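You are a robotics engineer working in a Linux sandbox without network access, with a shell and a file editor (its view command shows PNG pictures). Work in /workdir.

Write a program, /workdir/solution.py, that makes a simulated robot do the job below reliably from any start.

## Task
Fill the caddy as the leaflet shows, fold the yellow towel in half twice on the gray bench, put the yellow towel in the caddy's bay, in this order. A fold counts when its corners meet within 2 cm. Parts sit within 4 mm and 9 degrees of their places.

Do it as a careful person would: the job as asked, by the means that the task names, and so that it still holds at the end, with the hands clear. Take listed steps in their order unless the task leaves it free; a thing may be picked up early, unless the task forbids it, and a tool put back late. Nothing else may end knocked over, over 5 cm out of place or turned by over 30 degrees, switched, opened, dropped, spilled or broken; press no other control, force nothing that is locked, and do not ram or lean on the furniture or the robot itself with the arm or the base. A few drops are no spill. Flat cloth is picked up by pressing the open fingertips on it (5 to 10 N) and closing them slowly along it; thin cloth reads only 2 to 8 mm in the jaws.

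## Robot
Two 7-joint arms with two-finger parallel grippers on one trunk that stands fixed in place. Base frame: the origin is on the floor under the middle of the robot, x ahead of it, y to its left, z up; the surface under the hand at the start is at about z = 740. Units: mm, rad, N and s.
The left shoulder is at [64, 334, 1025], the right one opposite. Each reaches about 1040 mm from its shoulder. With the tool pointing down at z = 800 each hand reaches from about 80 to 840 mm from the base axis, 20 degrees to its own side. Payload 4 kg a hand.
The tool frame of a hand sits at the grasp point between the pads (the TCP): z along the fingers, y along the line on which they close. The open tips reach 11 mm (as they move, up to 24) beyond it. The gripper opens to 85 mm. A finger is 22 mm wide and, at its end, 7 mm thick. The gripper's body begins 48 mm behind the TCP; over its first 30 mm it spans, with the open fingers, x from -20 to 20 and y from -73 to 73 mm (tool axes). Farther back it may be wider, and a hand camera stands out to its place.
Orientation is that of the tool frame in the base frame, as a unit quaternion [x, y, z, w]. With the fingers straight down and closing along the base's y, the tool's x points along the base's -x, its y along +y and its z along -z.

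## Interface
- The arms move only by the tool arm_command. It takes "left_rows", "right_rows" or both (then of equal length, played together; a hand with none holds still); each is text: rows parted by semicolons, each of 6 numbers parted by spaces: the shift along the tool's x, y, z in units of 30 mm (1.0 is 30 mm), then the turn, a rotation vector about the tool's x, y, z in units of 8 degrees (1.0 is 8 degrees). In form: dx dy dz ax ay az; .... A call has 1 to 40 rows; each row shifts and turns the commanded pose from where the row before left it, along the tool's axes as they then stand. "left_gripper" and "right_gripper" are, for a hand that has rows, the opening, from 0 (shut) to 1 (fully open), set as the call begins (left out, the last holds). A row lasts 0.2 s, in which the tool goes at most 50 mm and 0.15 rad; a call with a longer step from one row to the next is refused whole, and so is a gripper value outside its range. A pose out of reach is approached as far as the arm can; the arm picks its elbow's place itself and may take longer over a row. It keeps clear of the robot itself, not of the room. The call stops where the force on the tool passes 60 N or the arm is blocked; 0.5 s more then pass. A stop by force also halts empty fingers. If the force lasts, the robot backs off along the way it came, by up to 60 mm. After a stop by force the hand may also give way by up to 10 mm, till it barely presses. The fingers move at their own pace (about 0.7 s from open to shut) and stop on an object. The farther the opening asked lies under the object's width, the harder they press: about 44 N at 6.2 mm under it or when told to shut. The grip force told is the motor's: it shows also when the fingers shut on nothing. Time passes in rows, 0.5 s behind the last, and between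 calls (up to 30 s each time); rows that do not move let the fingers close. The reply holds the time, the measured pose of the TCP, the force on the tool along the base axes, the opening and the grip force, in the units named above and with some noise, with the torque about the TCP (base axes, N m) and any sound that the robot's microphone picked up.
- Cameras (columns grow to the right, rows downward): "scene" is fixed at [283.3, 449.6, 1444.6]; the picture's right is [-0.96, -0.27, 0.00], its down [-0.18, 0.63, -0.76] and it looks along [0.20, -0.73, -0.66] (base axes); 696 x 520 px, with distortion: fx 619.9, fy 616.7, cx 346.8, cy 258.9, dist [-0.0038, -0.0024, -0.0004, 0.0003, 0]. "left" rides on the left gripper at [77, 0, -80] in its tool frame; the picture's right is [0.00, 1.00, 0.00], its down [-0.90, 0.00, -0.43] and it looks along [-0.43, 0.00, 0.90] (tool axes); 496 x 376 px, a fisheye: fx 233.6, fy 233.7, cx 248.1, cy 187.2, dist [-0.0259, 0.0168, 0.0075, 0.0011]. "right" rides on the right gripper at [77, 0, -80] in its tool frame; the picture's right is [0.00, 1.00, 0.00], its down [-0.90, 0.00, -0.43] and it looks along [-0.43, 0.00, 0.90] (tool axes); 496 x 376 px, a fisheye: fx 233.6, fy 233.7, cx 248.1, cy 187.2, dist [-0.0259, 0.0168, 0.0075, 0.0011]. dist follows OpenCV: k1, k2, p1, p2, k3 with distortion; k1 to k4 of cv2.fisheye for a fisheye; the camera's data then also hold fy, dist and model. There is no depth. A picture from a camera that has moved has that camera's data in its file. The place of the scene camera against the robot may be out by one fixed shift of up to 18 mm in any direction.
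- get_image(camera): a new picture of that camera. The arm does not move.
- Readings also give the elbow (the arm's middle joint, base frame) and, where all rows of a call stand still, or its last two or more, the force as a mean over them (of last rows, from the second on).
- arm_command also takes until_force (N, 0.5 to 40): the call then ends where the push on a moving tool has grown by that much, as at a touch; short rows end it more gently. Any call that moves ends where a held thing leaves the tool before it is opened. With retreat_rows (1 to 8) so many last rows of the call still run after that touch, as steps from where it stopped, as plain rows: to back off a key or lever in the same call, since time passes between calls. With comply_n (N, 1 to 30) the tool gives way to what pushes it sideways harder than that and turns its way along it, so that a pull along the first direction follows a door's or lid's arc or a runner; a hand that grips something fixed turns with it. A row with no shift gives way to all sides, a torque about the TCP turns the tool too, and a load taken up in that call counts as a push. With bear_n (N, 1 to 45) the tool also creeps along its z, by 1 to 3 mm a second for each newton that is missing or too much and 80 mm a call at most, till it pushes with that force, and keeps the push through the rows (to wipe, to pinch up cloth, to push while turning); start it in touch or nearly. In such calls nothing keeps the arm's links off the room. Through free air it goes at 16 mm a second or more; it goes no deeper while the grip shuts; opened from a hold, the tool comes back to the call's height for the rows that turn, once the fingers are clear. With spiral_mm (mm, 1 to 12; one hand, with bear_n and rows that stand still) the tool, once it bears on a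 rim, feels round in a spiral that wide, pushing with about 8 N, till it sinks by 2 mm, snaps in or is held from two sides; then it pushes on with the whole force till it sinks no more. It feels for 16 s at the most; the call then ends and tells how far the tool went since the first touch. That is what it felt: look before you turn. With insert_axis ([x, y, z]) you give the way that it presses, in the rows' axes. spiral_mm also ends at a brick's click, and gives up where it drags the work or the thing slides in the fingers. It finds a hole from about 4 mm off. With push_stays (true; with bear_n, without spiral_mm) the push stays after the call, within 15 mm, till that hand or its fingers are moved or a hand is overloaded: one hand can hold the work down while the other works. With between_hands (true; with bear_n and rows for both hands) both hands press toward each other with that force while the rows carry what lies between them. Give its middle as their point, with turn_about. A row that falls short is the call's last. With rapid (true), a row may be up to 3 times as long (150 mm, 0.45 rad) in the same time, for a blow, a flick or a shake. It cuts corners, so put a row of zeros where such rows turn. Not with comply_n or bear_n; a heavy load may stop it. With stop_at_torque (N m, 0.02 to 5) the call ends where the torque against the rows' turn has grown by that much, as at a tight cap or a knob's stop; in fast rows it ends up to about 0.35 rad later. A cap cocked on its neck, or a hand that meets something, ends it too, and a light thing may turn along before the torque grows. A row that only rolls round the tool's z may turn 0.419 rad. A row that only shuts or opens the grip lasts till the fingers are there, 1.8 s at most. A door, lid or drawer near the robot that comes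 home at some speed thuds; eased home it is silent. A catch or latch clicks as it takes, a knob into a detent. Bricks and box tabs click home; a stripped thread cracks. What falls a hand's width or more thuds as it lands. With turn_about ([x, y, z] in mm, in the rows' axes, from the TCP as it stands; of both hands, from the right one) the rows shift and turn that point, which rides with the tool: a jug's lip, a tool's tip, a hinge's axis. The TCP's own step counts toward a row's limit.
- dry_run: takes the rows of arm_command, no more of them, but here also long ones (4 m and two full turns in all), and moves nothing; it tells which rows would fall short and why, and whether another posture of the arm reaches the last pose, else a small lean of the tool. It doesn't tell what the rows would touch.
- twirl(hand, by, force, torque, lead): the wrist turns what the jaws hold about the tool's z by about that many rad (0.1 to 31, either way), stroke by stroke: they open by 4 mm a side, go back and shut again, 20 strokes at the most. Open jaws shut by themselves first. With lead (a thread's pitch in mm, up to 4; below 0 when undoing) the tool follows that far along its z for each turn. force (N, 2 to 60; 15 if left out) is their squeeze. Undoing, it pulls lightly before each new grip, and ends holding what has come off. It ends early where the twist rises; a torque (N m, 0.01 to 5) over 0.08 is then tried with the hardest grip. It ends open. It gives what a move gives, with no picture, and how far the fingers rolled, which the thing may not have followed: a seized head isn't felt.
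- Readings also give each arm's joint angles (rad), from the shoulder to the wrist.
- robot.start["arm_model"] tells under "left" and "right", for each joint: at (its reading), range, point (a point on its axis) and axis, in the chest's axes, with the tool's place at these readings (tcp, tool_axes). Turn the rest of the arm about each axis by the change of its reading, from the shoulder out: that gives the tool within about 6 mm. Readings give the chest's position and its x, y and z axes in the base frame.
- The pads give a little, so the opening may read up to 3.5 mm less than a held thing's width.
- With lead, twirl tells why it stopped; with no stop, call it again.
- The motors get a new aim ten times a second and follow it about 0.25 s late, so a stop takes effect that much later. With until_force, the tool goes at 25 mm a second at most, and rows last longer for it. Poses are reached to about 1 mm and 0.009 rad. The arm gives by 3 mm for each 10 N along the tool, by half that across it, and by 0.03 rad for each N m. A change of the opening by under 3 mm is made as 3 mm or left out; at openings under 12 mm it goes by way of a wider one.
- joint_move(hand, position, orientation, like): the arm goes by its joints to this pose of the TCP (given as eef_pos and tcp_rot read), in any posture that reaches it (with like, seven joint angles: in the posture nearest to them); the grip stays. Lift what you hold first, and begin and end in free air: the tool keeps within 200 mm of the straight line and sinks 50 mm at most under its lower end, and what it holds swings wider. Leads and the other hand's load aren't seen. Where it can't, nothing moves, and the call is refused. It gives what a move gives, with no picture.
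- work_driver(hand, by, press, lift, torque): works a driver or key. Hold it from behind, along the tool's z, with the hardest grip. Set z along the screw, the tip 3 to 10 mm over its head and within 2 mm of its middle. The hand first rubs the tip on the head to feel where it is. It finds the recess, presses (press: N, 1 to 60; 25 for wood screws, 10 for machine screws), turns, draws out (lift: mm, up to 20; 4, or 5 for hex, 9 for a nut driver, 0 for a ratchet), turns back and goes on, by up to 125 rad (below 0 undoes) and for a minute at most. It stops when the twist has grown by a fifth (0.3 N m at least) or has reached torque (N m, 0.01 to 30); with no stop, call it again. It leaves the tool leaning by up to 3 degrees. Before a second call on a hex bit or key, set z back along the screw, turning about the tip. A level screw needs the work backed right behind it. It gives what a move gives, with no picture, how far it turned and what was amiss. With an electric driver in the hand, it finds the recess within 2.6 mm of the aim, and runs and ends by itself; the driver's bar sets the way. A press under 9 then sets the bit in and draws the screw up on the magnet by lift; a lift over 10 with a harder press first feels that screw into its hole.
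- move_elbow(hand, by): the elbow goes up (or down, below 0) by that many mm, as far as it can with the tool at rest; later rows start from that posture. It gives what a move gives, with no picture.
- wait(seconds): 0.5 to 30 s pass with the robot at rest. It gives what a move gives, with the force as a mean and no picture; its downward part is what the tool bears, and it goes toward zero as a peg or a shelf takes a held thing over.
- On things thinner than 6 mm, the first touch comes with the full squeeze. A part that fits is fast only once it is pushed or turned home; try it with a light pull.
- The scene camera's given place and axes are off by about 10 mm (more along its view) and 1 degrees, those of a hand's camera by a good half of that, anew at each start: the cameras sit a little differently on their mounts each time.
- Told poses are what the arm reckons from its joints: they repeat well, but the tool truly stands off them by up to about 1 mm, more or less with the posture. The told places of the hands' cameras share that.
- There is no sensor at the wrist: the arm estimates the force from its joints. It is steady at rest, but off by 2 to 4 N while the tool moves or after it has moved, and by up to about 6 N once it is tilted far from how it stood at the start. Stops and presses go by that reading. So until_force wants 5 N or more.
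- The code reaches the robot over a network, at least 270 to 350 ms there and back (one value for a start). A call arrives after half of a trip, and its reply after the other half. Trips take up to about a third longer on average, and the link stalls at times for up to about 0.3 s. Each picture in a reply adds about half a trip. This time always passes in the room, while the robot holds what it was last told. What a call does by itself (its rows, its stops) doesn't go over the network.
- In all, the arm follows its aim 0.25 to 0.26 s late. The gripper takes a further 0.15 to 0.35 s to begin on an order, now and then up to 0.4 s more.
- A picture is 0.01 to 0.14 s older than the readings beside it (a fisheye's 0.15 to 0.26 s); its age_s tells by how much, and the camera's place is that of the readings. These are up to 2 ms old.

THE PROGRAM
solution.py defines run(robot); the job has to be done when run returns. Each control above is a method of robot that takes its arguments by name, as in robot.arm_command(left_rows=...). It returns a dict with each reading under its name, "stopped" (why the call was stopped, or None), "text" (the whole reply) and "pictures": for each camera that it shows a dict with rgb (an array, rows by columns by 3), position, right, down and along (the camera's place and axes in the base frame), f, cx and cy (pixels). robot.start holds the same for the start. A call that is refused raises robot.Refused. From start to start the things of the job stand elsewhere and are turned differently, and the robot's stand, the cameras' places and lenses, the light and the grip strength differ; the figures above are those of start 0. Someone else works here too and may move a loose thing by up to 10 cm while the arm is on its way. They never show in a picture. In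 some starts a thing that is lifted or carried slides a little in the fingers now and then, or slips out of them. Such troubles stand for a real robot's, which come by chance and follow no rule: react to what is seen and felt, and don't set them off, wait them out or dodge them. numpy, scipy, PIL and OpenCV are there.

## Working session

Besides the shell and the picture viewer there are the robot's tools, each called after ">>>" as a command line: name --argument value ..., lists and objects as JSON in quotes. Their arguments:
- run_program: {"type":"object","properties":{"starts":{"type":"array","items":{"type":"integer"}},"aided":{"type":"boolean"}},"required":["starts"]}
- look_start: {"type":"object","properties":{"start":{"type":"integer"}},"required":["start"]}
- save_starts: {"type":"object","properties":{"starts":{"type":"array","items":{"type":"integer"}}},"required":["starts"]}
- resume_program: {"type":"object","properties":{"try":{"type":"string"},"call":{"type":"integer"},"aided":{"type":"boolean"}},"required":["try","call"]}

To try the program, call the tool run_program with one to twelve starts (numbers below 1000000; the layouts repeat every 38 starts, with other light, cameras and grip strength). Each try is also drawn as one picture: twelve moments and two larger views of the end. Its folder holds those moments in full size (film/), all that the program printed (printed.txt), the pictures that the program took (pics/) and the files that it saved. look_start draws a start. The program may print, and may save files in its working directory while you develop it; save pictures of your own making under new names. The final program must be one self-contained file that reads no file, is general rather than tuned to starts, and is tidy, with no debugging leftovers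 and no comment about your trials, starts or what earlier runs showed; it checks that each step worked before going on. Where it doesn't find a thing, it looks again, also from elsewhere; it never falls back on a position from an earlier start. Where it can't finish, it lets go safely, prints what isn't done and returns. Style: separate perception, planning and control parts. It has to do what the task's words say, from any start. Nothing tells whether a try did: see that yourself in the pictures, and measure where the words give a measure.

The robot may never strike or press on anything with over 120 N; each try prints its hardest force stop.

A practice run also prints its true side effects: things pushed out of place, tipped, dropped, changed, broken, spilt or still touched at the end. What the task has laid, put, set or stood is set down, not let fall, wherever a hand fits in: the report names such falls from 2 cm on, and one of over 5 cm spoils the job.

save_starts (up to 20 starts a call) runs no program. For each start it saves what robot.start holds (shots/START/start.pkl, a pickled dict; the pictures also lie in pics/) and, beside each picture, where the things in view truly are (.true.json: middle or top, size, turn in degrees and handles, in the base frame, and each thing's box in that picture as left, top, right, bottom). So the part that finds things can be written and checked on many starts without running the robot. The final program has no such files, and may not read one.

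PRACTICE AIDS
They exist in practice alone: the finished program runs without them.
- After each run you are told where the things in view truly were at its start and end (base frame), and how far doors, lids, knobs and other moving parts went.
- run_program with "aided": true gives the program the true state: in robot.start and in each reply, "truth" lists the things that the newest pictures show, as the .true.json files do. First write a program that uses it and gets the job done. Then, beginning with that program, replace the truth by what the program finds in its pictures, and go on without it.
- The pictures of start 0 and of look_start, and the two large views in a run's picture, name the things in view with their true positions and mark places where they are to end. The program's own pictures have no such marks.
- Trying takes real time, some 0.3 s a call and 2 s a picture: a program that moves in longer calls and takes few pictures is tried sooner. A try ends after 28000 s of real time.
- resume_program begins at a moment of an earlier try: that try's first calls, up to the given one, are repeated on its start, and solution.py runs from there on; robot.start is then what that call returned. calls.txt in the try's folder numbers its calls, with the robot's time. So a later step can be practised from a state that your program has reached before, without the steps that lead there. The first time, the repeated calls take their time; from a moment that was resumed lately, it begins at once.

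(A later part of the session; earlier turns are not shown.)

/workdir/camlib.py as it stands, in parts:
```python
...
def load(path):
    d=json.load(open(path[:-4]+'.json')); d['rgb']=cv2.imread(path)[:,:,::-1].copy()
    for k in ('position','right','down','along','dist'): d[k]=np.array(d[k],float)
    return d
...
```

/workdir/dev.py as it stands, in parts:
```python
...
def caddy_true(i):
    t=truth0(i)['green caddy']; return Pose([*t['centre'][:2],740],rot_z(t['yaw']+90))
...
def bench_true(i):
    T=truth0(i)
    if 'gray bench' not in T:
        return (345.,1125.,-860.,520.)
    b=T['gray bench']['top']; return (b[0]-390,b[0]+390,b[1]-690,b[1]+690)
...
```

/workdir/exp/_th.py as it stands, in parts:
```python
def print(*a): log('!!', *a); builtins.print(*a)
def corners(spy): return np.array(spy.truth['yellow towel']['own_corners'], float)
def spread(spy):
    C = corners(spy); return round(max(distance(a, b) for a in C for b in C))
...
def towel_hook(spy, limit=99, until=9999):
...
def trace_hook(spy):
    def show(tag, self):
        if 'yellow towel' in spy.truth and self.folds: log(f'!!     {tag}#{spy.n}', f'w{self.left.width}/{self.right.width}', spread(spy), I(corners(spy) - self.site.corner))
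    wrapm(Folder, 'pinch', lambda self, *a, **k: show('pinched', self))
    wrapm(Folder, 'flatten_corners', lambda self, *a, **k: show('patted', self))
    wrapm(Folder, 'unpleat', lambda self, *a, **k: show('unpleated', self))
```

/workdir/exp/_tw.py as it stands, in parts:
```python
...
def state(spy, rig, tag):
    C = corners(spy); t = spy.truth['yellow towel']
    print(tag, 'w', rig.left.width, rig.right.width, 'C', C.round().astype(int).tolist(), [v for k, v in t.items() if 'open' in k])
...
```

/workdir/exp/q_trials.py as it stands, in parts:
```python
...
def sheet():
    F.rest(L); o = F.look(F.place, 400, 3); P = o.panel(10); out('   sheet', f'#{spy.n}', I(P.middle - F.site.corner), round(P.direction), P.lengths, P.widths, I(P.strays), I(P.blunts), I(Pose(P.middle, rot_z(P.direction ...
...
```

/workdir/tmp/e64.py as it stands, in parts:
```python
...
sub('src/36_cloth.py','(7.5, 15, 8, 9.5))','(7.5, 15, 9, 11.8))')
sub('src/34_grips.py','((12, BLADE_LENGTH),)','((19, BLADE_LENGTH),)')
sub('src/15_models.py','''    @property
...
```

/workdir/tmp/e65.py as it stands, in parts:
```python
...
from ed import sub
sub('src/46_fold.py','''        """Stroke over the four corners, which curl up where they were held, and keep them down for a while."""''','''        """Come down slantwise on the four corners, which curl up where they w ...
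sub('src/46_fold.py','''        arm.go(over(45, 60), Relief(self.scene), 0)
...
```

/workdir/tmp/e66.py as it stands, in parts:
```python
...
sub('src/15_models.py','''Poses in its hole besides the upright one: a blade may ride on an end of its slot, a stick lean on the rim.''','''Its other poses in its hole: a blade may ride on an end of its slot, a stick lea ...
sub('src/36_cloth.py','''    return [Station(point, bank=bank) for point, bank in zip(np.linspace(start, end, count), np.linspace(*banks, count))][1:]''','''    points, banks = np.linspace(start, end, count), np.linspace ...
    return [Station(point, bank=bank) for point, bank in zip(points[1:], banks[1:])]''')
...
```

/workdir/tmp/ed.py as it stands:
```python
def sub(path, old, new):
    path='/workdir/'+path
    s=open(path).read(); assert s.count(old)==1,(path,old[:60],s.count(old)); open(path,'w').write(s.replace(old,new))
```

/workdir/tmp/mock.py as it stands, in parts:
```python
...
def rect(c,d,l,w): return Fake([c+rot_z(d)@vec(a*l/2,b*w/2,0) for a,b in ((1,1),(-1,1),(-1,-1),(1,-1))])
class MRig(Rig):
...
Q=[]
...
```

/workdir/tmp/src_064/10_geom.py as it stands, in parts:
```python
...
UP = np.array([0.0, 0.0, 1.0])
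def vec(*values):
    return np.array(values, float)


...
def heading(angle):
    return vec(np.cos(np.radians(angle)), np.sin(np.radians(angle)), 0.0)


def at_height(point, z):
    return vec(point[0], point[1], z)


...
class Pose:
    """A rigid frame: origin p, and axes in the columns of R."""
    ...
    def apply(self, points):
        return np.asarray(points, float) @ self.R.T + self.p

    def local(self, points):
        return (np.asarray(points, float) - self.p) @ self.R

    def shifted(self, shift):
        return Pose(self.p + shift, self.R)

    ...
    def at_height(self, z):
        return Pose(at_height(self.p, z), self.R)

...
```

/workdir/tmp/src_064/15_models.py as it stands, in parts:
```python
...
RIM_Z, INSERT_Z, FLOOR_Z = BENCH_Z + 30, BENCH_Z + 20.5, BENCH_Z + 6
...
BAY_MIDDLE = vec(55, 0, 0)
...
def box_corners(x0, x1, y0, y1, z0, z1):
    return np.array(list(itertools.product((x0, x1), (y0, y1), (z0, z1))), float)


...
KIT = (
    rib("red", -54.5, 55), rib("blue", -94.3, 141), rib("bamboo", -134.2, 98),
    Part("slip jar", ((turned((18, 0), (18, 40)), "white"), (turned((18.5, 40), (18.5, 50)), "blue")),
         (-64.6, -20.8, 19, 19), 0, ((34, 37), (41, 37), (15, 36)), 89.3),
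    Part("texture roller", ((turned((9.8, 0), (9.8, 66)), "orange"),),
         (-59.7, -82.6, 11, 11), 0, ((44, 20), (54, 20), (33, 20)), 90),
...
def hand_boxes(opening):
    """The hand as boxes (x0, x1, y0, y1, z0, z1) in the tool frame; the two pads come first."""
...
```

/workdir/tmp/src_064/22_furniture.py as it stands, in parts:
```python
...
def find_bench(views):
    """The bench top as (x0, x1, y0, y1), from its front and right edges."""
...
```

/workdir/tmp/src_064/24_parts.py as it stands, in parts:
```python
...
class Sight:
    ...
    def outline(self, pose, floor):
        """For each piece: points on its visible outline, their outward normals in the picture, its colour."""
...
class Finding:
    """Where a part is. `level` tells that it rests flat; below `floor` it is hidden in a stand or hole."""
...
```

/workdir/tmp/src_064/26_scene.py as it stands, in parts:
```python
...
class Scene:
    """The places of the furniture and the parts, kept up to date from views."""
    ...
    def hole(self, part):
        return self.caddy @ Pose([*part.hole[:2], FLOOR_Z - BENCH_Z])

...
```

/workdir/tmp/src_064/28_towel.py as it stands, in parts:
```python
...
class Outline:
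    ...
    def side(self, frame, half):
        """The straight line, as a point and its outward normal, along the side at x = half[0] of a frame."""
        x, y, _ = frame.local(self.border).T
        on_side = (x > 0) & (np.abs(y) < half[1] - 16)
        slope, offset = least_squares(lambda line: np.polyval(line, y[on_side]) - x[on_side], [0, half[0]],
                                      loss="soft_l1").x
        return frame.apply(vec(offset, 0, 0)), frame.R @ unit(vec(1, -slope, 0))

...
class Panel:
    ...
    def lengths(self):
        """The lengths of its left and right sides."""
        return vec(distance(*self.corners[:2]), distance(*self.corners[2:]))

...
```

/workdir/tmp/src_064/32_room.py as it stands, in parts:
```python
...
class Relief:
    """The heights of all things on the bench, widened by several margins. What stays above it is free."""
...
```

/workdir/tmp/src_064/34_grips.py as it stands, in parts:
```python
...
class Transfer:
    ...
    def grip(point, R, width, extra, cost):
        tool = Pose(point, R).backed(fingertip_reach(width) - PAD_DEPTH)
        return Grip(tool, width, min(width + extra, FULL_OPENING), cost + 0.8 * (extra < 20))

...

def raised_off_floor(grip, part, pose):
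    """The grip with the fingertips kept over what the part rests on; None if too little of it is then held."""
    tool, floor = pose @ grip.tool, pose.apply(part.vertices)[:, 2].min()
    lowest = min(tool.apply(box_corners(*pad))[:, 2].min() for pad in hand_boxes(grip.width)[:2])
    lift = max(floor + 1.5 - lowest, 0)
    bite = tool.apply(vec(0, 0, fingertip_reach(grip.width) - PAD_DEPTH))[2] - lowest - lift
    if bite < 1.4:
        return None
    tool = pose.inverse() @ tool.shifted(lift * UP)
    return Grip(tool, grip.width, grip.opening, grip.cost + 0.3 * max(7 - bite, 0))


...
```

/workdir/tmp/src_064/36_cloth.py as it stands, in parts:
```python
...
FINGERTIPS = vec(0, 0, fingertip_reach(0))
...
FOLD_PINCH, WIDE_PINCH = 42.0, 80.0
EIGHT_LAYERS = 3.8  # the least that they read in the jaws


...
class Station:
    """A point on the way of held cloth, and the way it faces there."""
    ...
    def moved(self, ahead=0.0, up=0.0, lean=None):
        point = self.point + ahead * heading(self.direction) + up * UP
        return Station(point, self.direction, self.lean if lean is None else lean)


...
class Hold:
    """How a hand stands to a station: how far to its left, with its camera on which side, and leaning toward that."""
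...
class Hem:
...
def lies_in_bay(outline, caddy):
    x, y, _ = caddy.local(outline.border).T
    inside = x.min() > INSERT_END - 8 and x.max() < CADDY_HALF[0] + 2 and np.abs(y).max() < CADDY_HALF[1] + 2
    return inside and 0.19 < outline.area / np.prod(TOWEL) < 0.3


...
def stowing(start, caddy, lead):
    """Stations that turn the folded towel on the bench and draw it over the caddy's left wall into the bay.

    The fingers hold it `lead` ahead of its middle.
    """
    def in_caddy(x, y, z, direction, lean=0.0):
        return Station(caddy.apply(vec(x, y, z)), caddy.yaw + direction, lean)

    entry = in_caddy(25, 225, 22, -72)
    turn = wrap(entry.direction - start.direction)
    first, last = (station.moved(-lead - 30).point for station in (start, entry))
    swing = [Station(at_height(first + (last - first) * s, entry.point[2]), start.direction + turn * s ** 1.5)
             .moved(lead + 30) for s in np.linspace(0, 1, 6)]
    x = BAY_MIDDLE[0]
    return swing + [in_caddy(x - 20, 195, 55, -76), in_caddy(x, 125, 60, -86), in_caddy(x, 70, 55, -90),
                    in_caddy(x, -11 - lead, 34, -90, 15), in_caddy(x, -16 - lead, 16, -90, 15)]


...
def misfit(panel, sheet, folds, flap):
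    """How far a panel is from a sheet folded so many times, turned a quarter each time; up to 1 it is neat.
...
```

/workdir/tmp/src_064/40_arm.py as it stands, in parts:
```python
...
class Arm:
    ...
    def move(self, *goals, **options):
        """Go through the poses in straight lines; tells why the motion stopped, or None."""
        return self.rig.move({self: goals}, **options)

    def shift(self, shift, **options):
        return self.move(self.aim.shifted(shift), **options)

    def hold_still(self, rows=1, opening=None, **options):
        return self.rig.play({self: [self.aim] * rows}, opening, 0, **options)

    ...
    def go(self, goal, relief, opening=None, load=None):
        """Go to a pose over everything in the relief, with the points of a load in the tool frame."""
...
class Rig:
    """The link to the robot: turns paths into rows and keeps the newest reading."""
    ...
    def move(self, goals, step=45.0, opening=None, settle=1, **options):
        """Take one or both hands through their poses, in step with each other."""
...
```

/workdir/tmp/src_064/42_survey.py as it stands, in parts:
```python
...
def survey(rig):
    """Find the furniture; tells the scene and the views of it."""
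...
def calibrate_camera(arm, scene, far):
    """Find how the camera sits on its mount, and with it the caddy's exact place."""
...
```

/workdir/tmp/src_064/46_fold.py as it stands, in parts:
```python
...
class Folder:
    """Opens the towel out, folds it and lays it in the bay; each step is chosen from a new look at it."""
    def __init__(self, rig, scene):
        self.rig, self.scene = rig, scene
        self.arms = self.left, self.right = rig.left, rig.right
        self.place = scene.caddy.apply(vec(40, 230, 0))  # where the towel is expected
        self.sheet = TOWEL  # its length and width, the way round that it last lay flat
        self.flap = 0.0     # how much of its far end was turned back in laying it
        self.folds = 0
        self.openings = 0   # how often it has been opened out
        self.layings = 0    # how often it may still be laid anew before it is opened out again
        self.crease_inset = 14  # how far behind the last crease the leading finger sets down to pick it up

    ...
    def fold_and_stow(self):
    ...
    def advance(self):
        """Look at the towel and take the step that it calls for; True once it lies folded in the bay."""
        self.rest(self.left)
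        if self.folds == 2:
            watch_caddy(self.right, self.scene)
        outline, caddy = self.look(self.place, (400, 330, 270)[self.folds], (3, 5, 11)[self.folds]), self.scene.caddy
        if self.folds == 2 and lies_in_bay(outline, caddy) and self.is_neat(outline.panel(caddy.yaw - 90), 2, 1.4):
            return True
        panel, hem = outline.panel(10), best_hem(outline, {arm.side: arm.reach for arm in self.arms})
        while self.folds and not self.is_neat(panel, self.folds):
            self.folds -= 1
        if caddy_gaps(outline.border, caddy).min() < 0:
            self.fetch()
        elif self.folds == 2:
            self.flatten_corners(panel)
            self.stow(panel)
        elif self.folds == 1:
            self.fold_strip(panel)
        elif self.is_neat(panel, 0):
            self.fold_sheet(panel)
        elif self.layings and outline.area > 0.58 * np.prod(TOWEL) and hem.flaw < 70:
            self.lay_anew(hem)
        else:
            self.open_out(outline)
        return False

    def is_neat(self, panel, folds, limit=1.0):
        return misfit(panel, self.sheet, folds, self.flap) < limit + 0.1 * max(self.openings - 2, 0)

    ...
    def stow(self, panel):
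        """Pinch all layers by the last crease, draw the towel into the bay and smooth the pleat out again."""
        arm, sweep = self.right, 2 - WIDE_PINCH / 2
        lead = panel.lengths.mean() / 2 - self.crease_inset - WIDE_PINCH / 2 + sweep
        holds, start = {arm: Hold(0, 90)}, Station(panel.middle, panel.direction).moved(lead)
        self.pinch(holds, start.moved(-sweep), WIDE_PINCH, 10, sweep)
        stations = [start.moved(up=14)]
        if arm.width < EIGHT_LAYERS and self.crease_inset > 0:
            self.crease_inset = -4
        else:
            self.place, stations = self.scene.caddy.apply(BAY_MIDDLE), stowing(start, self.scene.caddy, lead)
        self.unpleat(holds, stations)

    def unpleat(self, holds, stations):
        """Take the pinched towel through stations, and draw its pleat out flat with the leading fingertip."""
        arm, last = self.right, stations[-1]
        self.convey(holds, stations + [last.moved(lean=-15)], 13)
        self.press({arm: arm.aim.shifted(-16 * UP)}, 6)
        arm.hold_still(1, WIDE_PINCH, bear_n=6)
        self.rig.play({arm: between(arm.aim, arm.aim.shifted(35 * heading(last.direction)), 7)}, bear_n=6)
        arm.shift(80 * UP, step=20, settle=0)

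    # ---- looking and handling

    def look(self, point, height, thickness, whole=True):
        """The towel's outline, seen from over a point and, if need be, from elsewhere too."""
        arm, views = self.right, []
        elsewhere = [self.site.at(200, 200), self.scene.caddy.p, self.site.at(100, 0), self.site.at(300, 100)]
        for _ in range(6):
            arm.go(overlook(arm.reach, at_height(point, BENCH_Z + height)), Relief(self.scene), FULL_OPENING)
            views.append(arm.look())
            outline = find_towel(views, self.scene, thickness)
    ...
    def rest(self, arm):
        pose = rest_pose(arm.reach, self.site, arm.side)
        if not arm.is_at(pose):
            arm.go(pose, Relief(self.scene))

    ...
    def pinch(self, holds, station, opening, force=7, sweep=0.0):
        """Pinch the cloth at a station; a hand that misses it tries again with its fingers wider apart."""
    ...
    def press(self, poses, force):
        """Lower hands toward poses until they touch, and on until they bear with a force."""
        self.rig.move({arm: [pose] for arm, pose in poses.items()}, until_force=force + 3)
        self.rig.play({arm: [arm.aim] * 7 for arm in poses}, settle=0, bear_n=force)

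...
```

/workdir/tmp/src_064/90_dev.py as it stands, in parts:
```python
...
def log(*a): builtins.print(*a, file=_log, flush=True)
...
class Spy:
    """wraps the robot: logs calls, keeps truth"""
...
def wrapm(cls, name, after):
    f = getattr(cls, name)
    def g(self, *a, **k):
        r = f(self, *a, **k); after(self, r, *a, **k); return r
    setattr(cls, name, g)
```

```bash
cd /workdir && cat > tmp/e1.py <<'E'
exec(open('tmp/ed.py').read())
sub('src/34_grips.py','''    lowest = min(tool.apply(box_corners(*pad))[:, 2].min() for pad in hand_boxes(grip.width)[:2])
''','''    lowest = lowest_tip(tool, grip.width)
''')
sub('src/34_grips.py','''def raised_off_floor(''','''def lowest_tip(tool, opening):
    return min(tool.apply(box_corners(*pad))[:, 2].min() for pad in hand_boxes(opening)[:2])


def raised_off_floor(''')
sub('src/36_cloth.py','''in_caddy(x, -11 - lead, 34, -90, 15), in_caddy(x, -16 - lead, 16, -90, 15)]
''','''in_caddy(x, -17 - lead, 34, -90, 15), in_caddy(x, -22 - lead, 16, -90, 15)]


def stroking(panel, caddy, length):
    """Stations along the open side of the stowed towel: by its last crease, and the ends of a stroke to its corners."""
    crease = Station(at_height(panel.corners[0], FLOOR_Z) + 28 * heading(panel.direction - 90), panel.direction)
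    ahead = -caddy.local(crease.point)[1]
    return [crease.moved(-back) for back in (max(14, ahead - 70), length - 50, min(length - 12, ahead + 64))]


def grazing(reach, station):
    """The pose of the shut left hand that lies lightly on four layers, leaning away from the right one."""
    pose = Hold(0, 25, 35).pose(reach, station)
    return pose.shifted((station.point[2] + FOUR_LAYERS - lowest_tip(pose, 0)) * UP)
''')
sub('src/36_cloth.py','''EIGHT_LAYERS = 3.8  # the least that they read in the jaws
''','''FOUR_LAYERS = 3.0   # how thick they lie under a light touch
EIGHT_LAYERS = 3.8  # the least that they read in the jaws
''')
sub('src/46_fold.py','''        if self.folds == 2 and lies_in_bay(outline, caddy) and self.is_neat(outline.panel(caddy.yaw - 90), 2, 1.4):
            return True
''','''        if self.folds == 2 and lies_in_bay(outline, caddy):
            panel = outline.panel(caddy.yaw - 90)
            if self.is_slack:
                self.draw_taut(panel)
                return False
            if self.is_neat(panel, 2, 1.4):
                return True
''')
sub('src/46_fold.py','''        self.crease_inset = 14  #''','''        self.is_slack = False   # whether it has been carried and not yet drawn taut again
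        self.crease_inset = 14  #''')
sub('src/46_fold.py','''        stations = [start.moved(up=14)]
''','''        stations, self.is_slack = [start.moved(up=14)], True
''')
sub('src/46_fold.py','''    # ---- looking and handling
''','''    def draw_taut(self, panel):
        """Hold the stowed towel down by its last crease and stroke the slack out of its layers toward the corners."""
        left, right, relief, pin = self.left, self.right, Relief(self.scene), Hold(0, 0, -20)
        crease, first, last = stroking(panel, self.scene.caddy, self.sheet[1] / 2)
        self.is_slack = False
        right.go(pin.pose(right.reach, crease.moved(up=60)), relief, 0)
        right.shift(-35 * UP, step=15, settle=0)
        self.press({right: pin.pose(right.reach, crease.moved(up=6))}, 15)
        right.hold_still(3, bear_n=15, push_stays=True)
        touch = grazing(left.reach, first)
        left.go(touch.shifted(60 * UP), relief, 0)
        left.move(touch.shifted(15 * UP), step=15)
        left.move(touch, step=2, until_force=14)
        left.shift(last.point - first.point, step=3, settle=20)
        for arm in self.arms:
            arm.shift(60 * UP, step=12, settle=0)

    # ---- looking and handling
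''')
E
python3 tmp/e1.py && cat > exp/lab8.py <<'E'
LIMIT = 500
def run(robot):
    global FOUR_LAYERS
    spy = Spy(robot); rig = Rig(spy); state = dict(on=False)
    towel_hook(spy, 30, LIMIT); trace_hook(spy)
    def show(tag):
        log(f'!!      {tag}#{spy.n}', spread(spy), I(scene.caddy.local(corners(spy))), *[f'{a.side[0]}{I(scene.caddy.local(a.pose.apply(FINGERTIPS)))} low{lowest_tip(a.pose, a.width) - FLOOR_Z:.1f} F{I(a.force)}' for a in (rig.left, rig.right) if a.pose.p[2] < 860])
    wrapm(Rig, 'play', lambda self, r, *a, **k: state['on'] and show('play ' + str(r or '')[:30]))
    dt = Folder.draw_taut
    def draw_taut(self, panel):
        log('!!    BEFORE', spread(spy), 'h', FOUR_LAYERS, 'L', panel.lengths, 'W', panel.widths, I(panel.strays), I(panel.blunts), I(scene.caddy.local(panel.corners)[:, :2]), self.sheet)
        state['on'] = True
        try: dt(self, panel)
        finally: state['on'] = False
        log('!!    AFTER', spread(spy))
    Folder.draw_taut = draw_taut
    def bay_panel():
        folder.rest(folder.left); return folder.look(scene.caddy.apply(BAY_MIDDLE), 270, 11).panel(scene.caddy.yaw - 90)
    try:
        scene, views = survey(rig); folder = Folder(rig, scene)
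        calibrate_camera(rig.right, scene, views); scene.bench = find_bench(views)
        adv = Folder.advance
        def advance(self):
            was = self.is_slack; r = adv(self); return r or (was and not self.is_slack)
        Folder.advance = advance
        folder.fold_and_stow()
        for h in (2.0, 4.2, 3.0):
            panel = bay_panel(); log('!!    RESULT', spread(spy), I(scene.caddy.local(corners(spy))), 'L', panel.lengths, 'W', panel.widths, I(panel.strays), I(panel.blunts), 'misfit', round(misfit(panel, folder.sheet, 2, 0), 2))
            if spy.last['time'] > LIMIT - 40: break
            FOUR_LAYERS = h; arm, sweep = folder.right, 2 - WIDE_PINCH / 2
            lead = panel.lengths.mean() / 2 - 14 - WIDE_PINCH / 2 + sweep
            holds, start = {arm: Hold(0, 90)}, Station(at_height(panel.middle, FLOOR_Z), panel.direction).moved(lead)
            folder.pinch(holds, start.moved(-sweep), WIDE_PINCH, 10, sweep); show('repinched')
            st = stowing(start, scene.caddy, lead)
            folder.unpleat(holds, [start.moved(up=50), st[-3]] + st[-2:]); show('unpleated')
            folder.draw_taut(bay_panel())
        else:
            panel = bay_panel(); log('!!    RESULT', spread(spy), I(scene.caddy.local(corners(spy))), 'L', panel.lengths, 'W', panel.widths, I(panel.strays), I(panel.blunts), 'misfit', round(misfit(panel, folder.sheet, 2, 0), 2))
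    except (Trouble, Enough) as t: print('FAILED', t)
E
./build.sh _th lab8 && cat > tmp/mk2.py <<'E'
import sys; sys.argv=['x','[]']
exec(open('tmp/mock.py').read())
for i in (4,0,2,8,15,18,21,29,3,24):
    rig=MRig(pickle.load(open(f'shots/{i}/start.pkl','rb'))); be=bench_true(i); C=caddy_true(i)
    sc=Scene(be,C,Pose([500,-700,740]),Pose([be[0]+570,be[2]+690,740])); F=Folder(rig,sc)
    for p in KIT: sc.parts[p]=Finding(sc.hole(p),0,False)
    F.folds=2; F.is_slack=True; F.place=C.apply(vec(55,0,0)); rig.tag='t'
    Q[:]=[lambda:rect(F.place,C.yaw-90,147,158)]*2
    print(i,F.advance(),C.local(F.left.pose.apply(FINGERTIPS)).round(),C.local(F.right.pose.apply(FINGERTIPS)).round(),F.advance(),rig.stats)
E
python3 tmp/mk2.py
```

```text
3022 solution.py
TWICE run
4 False [106.  61.  75.] [106. -60.  72.] True {'t': [0.5719471471802975, np.float64(63.946747940508885), np.float64(19.999999999999993), 51.0]}
0 False [106.  62.  75.] [106. -59.  72.] True {'t': [0.6332186585839927, np.float64(63.946747940508914), np.float64(19.999999999999993), 51.0]}
2 False [106.  62.  75.] [106. -59.  72.] True {'t': [0.6056825140939986, np.float64(63.94674794050886), np.float64(19.999999999999993), 51.0]}
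8 False [106.  61.  79.] [106. -59.  72.] True {'t': [0.08599816606627997, np.float64(64.37089853254649), np.float64(20.000000000000497), 51.80000000000001]}
15 False [106.  62.  75.] [106. -60.  72.] True {'t': [0.27233968898934563, np.float64(63.94674794050893), np.float64(19.999999999999993), 51.0]}
18 False [106.  62.  78.] [106. -59.  72.] True {'t': [0.15825743819336024, np.float64(64.08973763621273), np.float64(19.999999999999993), 52.2]}
21 False [106.  62.  75.] [106. -59.  72.] True {'t': [0.31226275705065065, np.float64(63.946747940508885), np.float64(19.999999999999993), 49.800000000000004]}
29 False [106.  62.  78.] [106. -59.  72.] True {'t': [0.1664644524511823, np.float64(64.08973763621277), np.float64(19.999999999999993), 53.800000000000004]}
3 False [106.  62.  75.] [106. -59.  72.] True {'t': [0.6299963199640213, np.float64(63.9467479405089), np.float64(19.999999999999993), 52.800000000000004]}
24 False [106.  62.  75.] [106. -59.  72.] True {'t': [0.6350108453150372, np.float64(63.946747940508914), np.float64(19.999999999999993), 51.0]}
```

>>> run_program --starts '[8,1002,1000,29]' --aided true

```text
start 8: the program ran to its end; ended at 536 s after 207 calls; force stops 0; side effects: none; picture: runs/065_start8/film.png
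truly, at the start (base frame, mm): green caddy middle [664.0, -323.0, 755.0], turned -96.0 degrees; bamboo rib middle [702.0, -582.0, 776.0], turned -95.0 degrees; blue rib middle [745.0, -586.0, 776.0], turned -95.0 degrees; red rib middle [659.0, -579.0, 776.0], turned -95.0 degrees; slip jar middle [617.0, -509.0, 774.0], turned -156.0 degrees; texture roller middle [545.0, -725.0, 773.0], turned 30.0 degrees; round stamp middle [440.0, -435.0, 766.0], turned -101.0 degrees; square stamp middle [445.0, -612.0, 775.0], turned -180.0 degrees; slip brush middle [473.0, -524.0, 819.0], turned -95.0 degrees; yellow towel middle [696.0, -34.0, 759.0], its own corners [[652.0, -42.0, 741.0], [618.0, 41.0, 757.0], [743.0, -54.0, 768.0], [746.0, -127.0, 741.0]], 24% lying open; gray bench top [785.0, -270.0, 740.0], turned -90.0 degrees; caddy's bay top [719.0, -329.0, 746.0], turned -96.0 degrees; drying board middle [604.0, -574.0, 754.0], turned -95.0 degrees
truly, at the end (base frame, mm): green caddy middle [664.0, -323.0, 755.0], turned -96.0 degrees; bamboo rib middle [702.0, -582.0, 776.0], turned -95.0 degrees; blue rib middle [745.0, -586.0, 776.0], turned -95.0 degrees; red rib middle [659.0, -579.0, 776.0], turned -95.0 degrees; slip jar middle [617.0, -509.0, 774.0], turned -156.0 degrees; texture roller middle [545.0, -725.0, 773.0], turned 30.0 degrees; round stamp middle [440.0, -435.0, 766.0], turned -101.0 degrees; square stamp middle [445.0, -612.0, 775.0], turned -180.0 degrees; slip brush middle [473.0, -524.0, 819.0], turned -95.0 degrees; yellow towel middle [591.0, 55.0, 743.0], its own corners [[423.0, 47.0, 741.0], [683.0, 188.0, 741.0], [689.0, 193.0, 746.0], [429.0, 52.0, 742.0]], 52% lying open; gray bench top [785.0, -270.0, 740.0], turned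 -90.0 degrees; caddy's bay top [719.0, -329.0, 746.0], turned -96.0 degrees
FAILED

start 1002: the program ran to its end; ended at 492 s after 186 calls; force stops 0; side effects: none; picture: runs/065_start1002/film.png
truly, at the start (base frame, mm): green caddy middle [550.0, -224.0, 755.0], turned -92.0 degrees; bamboo rib middle [580.0, -503.0, 776.0], turned -89.0 degrees; blue rib middle [623.0, -502.0, 776.0], turned -89.0 degrees; red rib middle [537.0, -504.0, 776.0], turned -89.0 degrees; slip jar middle [324.0, -526.0, 774.0], turned 90.0 degrees; texture roller middle [342.0, -577.0, 782.0], turned -51.0 degrees; round stamp middle [446.0, -508.0, 775.0], turned 160.0 degrees; square stamp middle [459.0, -446.0, 775.0], turned -85.0 degrees; slip brush middle [346.0, -468.0, 819.0], turned -89.0 degrees; yellow towel middle [493.0, 76.0, 761.0], its own corners [[456.0, 79.0, 741.0], [426.0, 154.0, 765.0], [560.0, 66.0, 741.0], [531.0, -30.0, 741.0]], 23% lying open; gray bench top [685.0, -170.0, 740.0], turned -90.0 degrees; caddy's bay top [605.0, -226.0, 746.0], turned -92.0 degrees; drying board middle [482.0, -505.0, 754.0], turned -89.0 degrees
truly, at the end (base frame, mm): green caddy middle [550.0, -223.0, 755.0], turned -92.0 degrees; bamboo rib middle [580.0, -503.0, 776.0], turned -89.0 degrees; blue rib middle [623.0, -502.0, 776.0], turned -89.0 degrees; red rib middle [537.0, -504.0, 776.0], turned -89.0 degrees; slip jar middle [324.0, -526.0, 774.0], turned 90.0 degrees; texture roller middle [342.0, -577.0, 782.0], turned -51.0 degrees; round stamp middle [446.0, -508.0, 775.0], turned 160.0 degrees; square stamp middle [459.0, -446.0, 775.0], turned -85.0 degrees; slip brush middle [346.0, -468.0, 819.0], turned -89.0 degrees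; yellow towel middle [611.0, -212.0, 750.0], its own corners [[688.0, -149.0, 750.0], [683.0, -147.0, 748.0], [684.0, -139.0, 751.0], [684.0, -139.0, 753.0]], 26% lying open; gray bench top [685.0, -170.0, 740.0], turned -90.0 degrees; caddy's bay top [605.0, -225.0, 746.0], turned -92.0 degrees; drying board middle [482.0, -505.0, 754.0], turned -89.0 degrees; throwing kit leaflet middle [879.0, -202.0, 873.0], turned -105.0 degrees

start 1000: the program ran to its end; ended at 581 s after 237 calls; force stops 0; side effects: none; picture: runs/065_start1000/film.png
truly, at the start (base frame, mm): green caddy middle [459.0, -243.0, 755.0], turned -101.0 degrees; bamboo rib middle [537.0, -521.0, 776.0], turned -90.0 degrees; blue rib middle [580.0, -521.0, 776.0], turned -90.0 degrees; red rib middle [494.0, -521.0, 776.0], turned -90.0 degrees; slip jar middle [418.0, -661.0, 765.0], turned 159.0 degrees; texture roller middle [574.0, -670.0, 773.0], turned -100.0 degrees; round stamp middle [651.0, -434.0, 766.0], turned -159.0 degrees; square stamp middle [706.0, -522.0, 766.0], turned 18.0 degrees; slip brush middle [305.0, -481.0, 819.0], turned -90.0 degrees; yellow towel middle [547.0, -18.0, 758.0], its own corners [[501.0, -25.0, 741.0], [458.0, 53.0, 753.0], [588.0, -45.0, 776.0], [611.0, -107.0, 741.0]], 25% lying open; gray bench top [635.0, -220.0, 740.0], turned -90.0 degrees; caddy's bay top [513.0, -253.0, 746.0], turned -101.0 degrees; drying board middle [439.0, -521.0, 754.0], turned -90.0 degrees
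truly, at the end (base frame, mm): green caddy middle [459.0, -243.0, 755.0], turned -101.0 degrees; bamboo rib middle [537.0, -521.0, 776.0], turned -90.0 degrees; blue rib middle [580.0, -521.0, 776.0], turned -90.0 degrees; red rib middle [494.0, -521.0, 776.0], turned -90.0 degrees; slip jar middle [418.0, -661.0, 765.0], turned 159.0 degrees; texture roller middle [574.0, -670.0, 773.0], turned -100.0 degrees; round stamp middle [651.0, -434.0, 766.0], turned -159.0 degrees; square stamp middle [706.0, -522.0, 766.0], turned 18.0 degrees; slip brush middle [305.0, -481.0, 819.0], turned -90.0 degrees; yellow towel middle [529.0, 41.0, 744.0], its own corners [[342.0, -73.0, 741.0], [616.0, -53.0, 763.0], [624.0, 230.0, 768.0], [628.0, -47.0, 752.0]], 50% lying open; gray bench top [635.0, -220.0, 740.0], turned -90.0 degrees; caddy's bay top [513.0, -253.0, 746.0], turned -101.0 degrees
towel: its lowest corner could not be caught
FAILED

start 29: the program ran to its end; ended at 555 s after 225 calls; force stops 0; side effects: none; picture: runs/065_start29/film.png
truly, at the start (base frame, mm): green caddy middle [567.0, -318.0, 755.0], turned -116.0 degrees; bamboo rib middle [645.0, -627.0, 776.0], turned -90.0 degrees; blue rib middle [688.0, -627.0, 776.0], turned -90.0 degrees; red rib middle [602.0, -628.0, 776.0], turned -90.0 degrees; slip jar middle [687.0, -754.0, 765.0], turned 57.0 degrees; texture roller middle [440.0, -809.0, 773.0], turned -88.0 degrees; round stamp middle [481.0, -757.0, 766.0], turned -131.0 degrees; square stamp middle [556.0, -750.0, 766.0], turned 15.0 degrees; slip brush middle [412.0, -589.0, 819.0], turned -90.0 degrees; yellow towel middle [582.0, -112.0, 758.0], its own corners [[531.0, -104.0, 741.0], [510.0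, -28.0, 764.0], [615.0, -115.0, 741.0], [567.0, -177.0, 742.0]], 24% lying open; gray bench top [735.0, -320.0, 740.0], turned -90.0 degrees; caddy's bay top [617.0, -341.0, 746.0], turned -116.0 degrees; drying board middle [547.0, -628.0, 754.0], turned -90.0 degrees
truly, at the end (base frame, mm): green caddy middle [568.0, -317.0, 755.0], turned -116.0 degrees; bamboo rib middle [645.0, -627.0, 776.0], turned -90.0 degrees; blue rib middle [688.0, -627.0, 776.0], turned -90.0 degrees; red rib middle [602.0, -628.0, 776.0], turned -90.0 degrees; slip jar middle [687.0, -754.0, 765.0], turned 57.0 degrees; texture roller middle [440.0, -809.0, 773.0], turned -88.0 degrees; round stamp middle [481.0, -757.0, 766.0], turned -131.0 degrees; square stamp middle [556.0, -750.0, 766.0], turned 15.0 degrees; slip brush middle [412.0, -589.0, 819.0], turned -90.0 degrees; yellow towel middle [623.0, -342.0, 752.0], its own corners [[719.0, -312.0, 752.0], [721.0, -323.0, 757.0], [718.0, -349.0, 747.0], [718.0, -309.0, 752.0]], 27% lying open; gray bench top [735.0, -320.0, 740.0], turned -90.0 degrees; caddy's bay top [617.0, -341.0, 746.0], turned -116.0 degrees; drying board middle [547.0, -628.0, 754.0], turned -90.0 degrees; throwing kit leaflet middle [891.0, -307.0, 873.0], turned -89.0 degrees
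```

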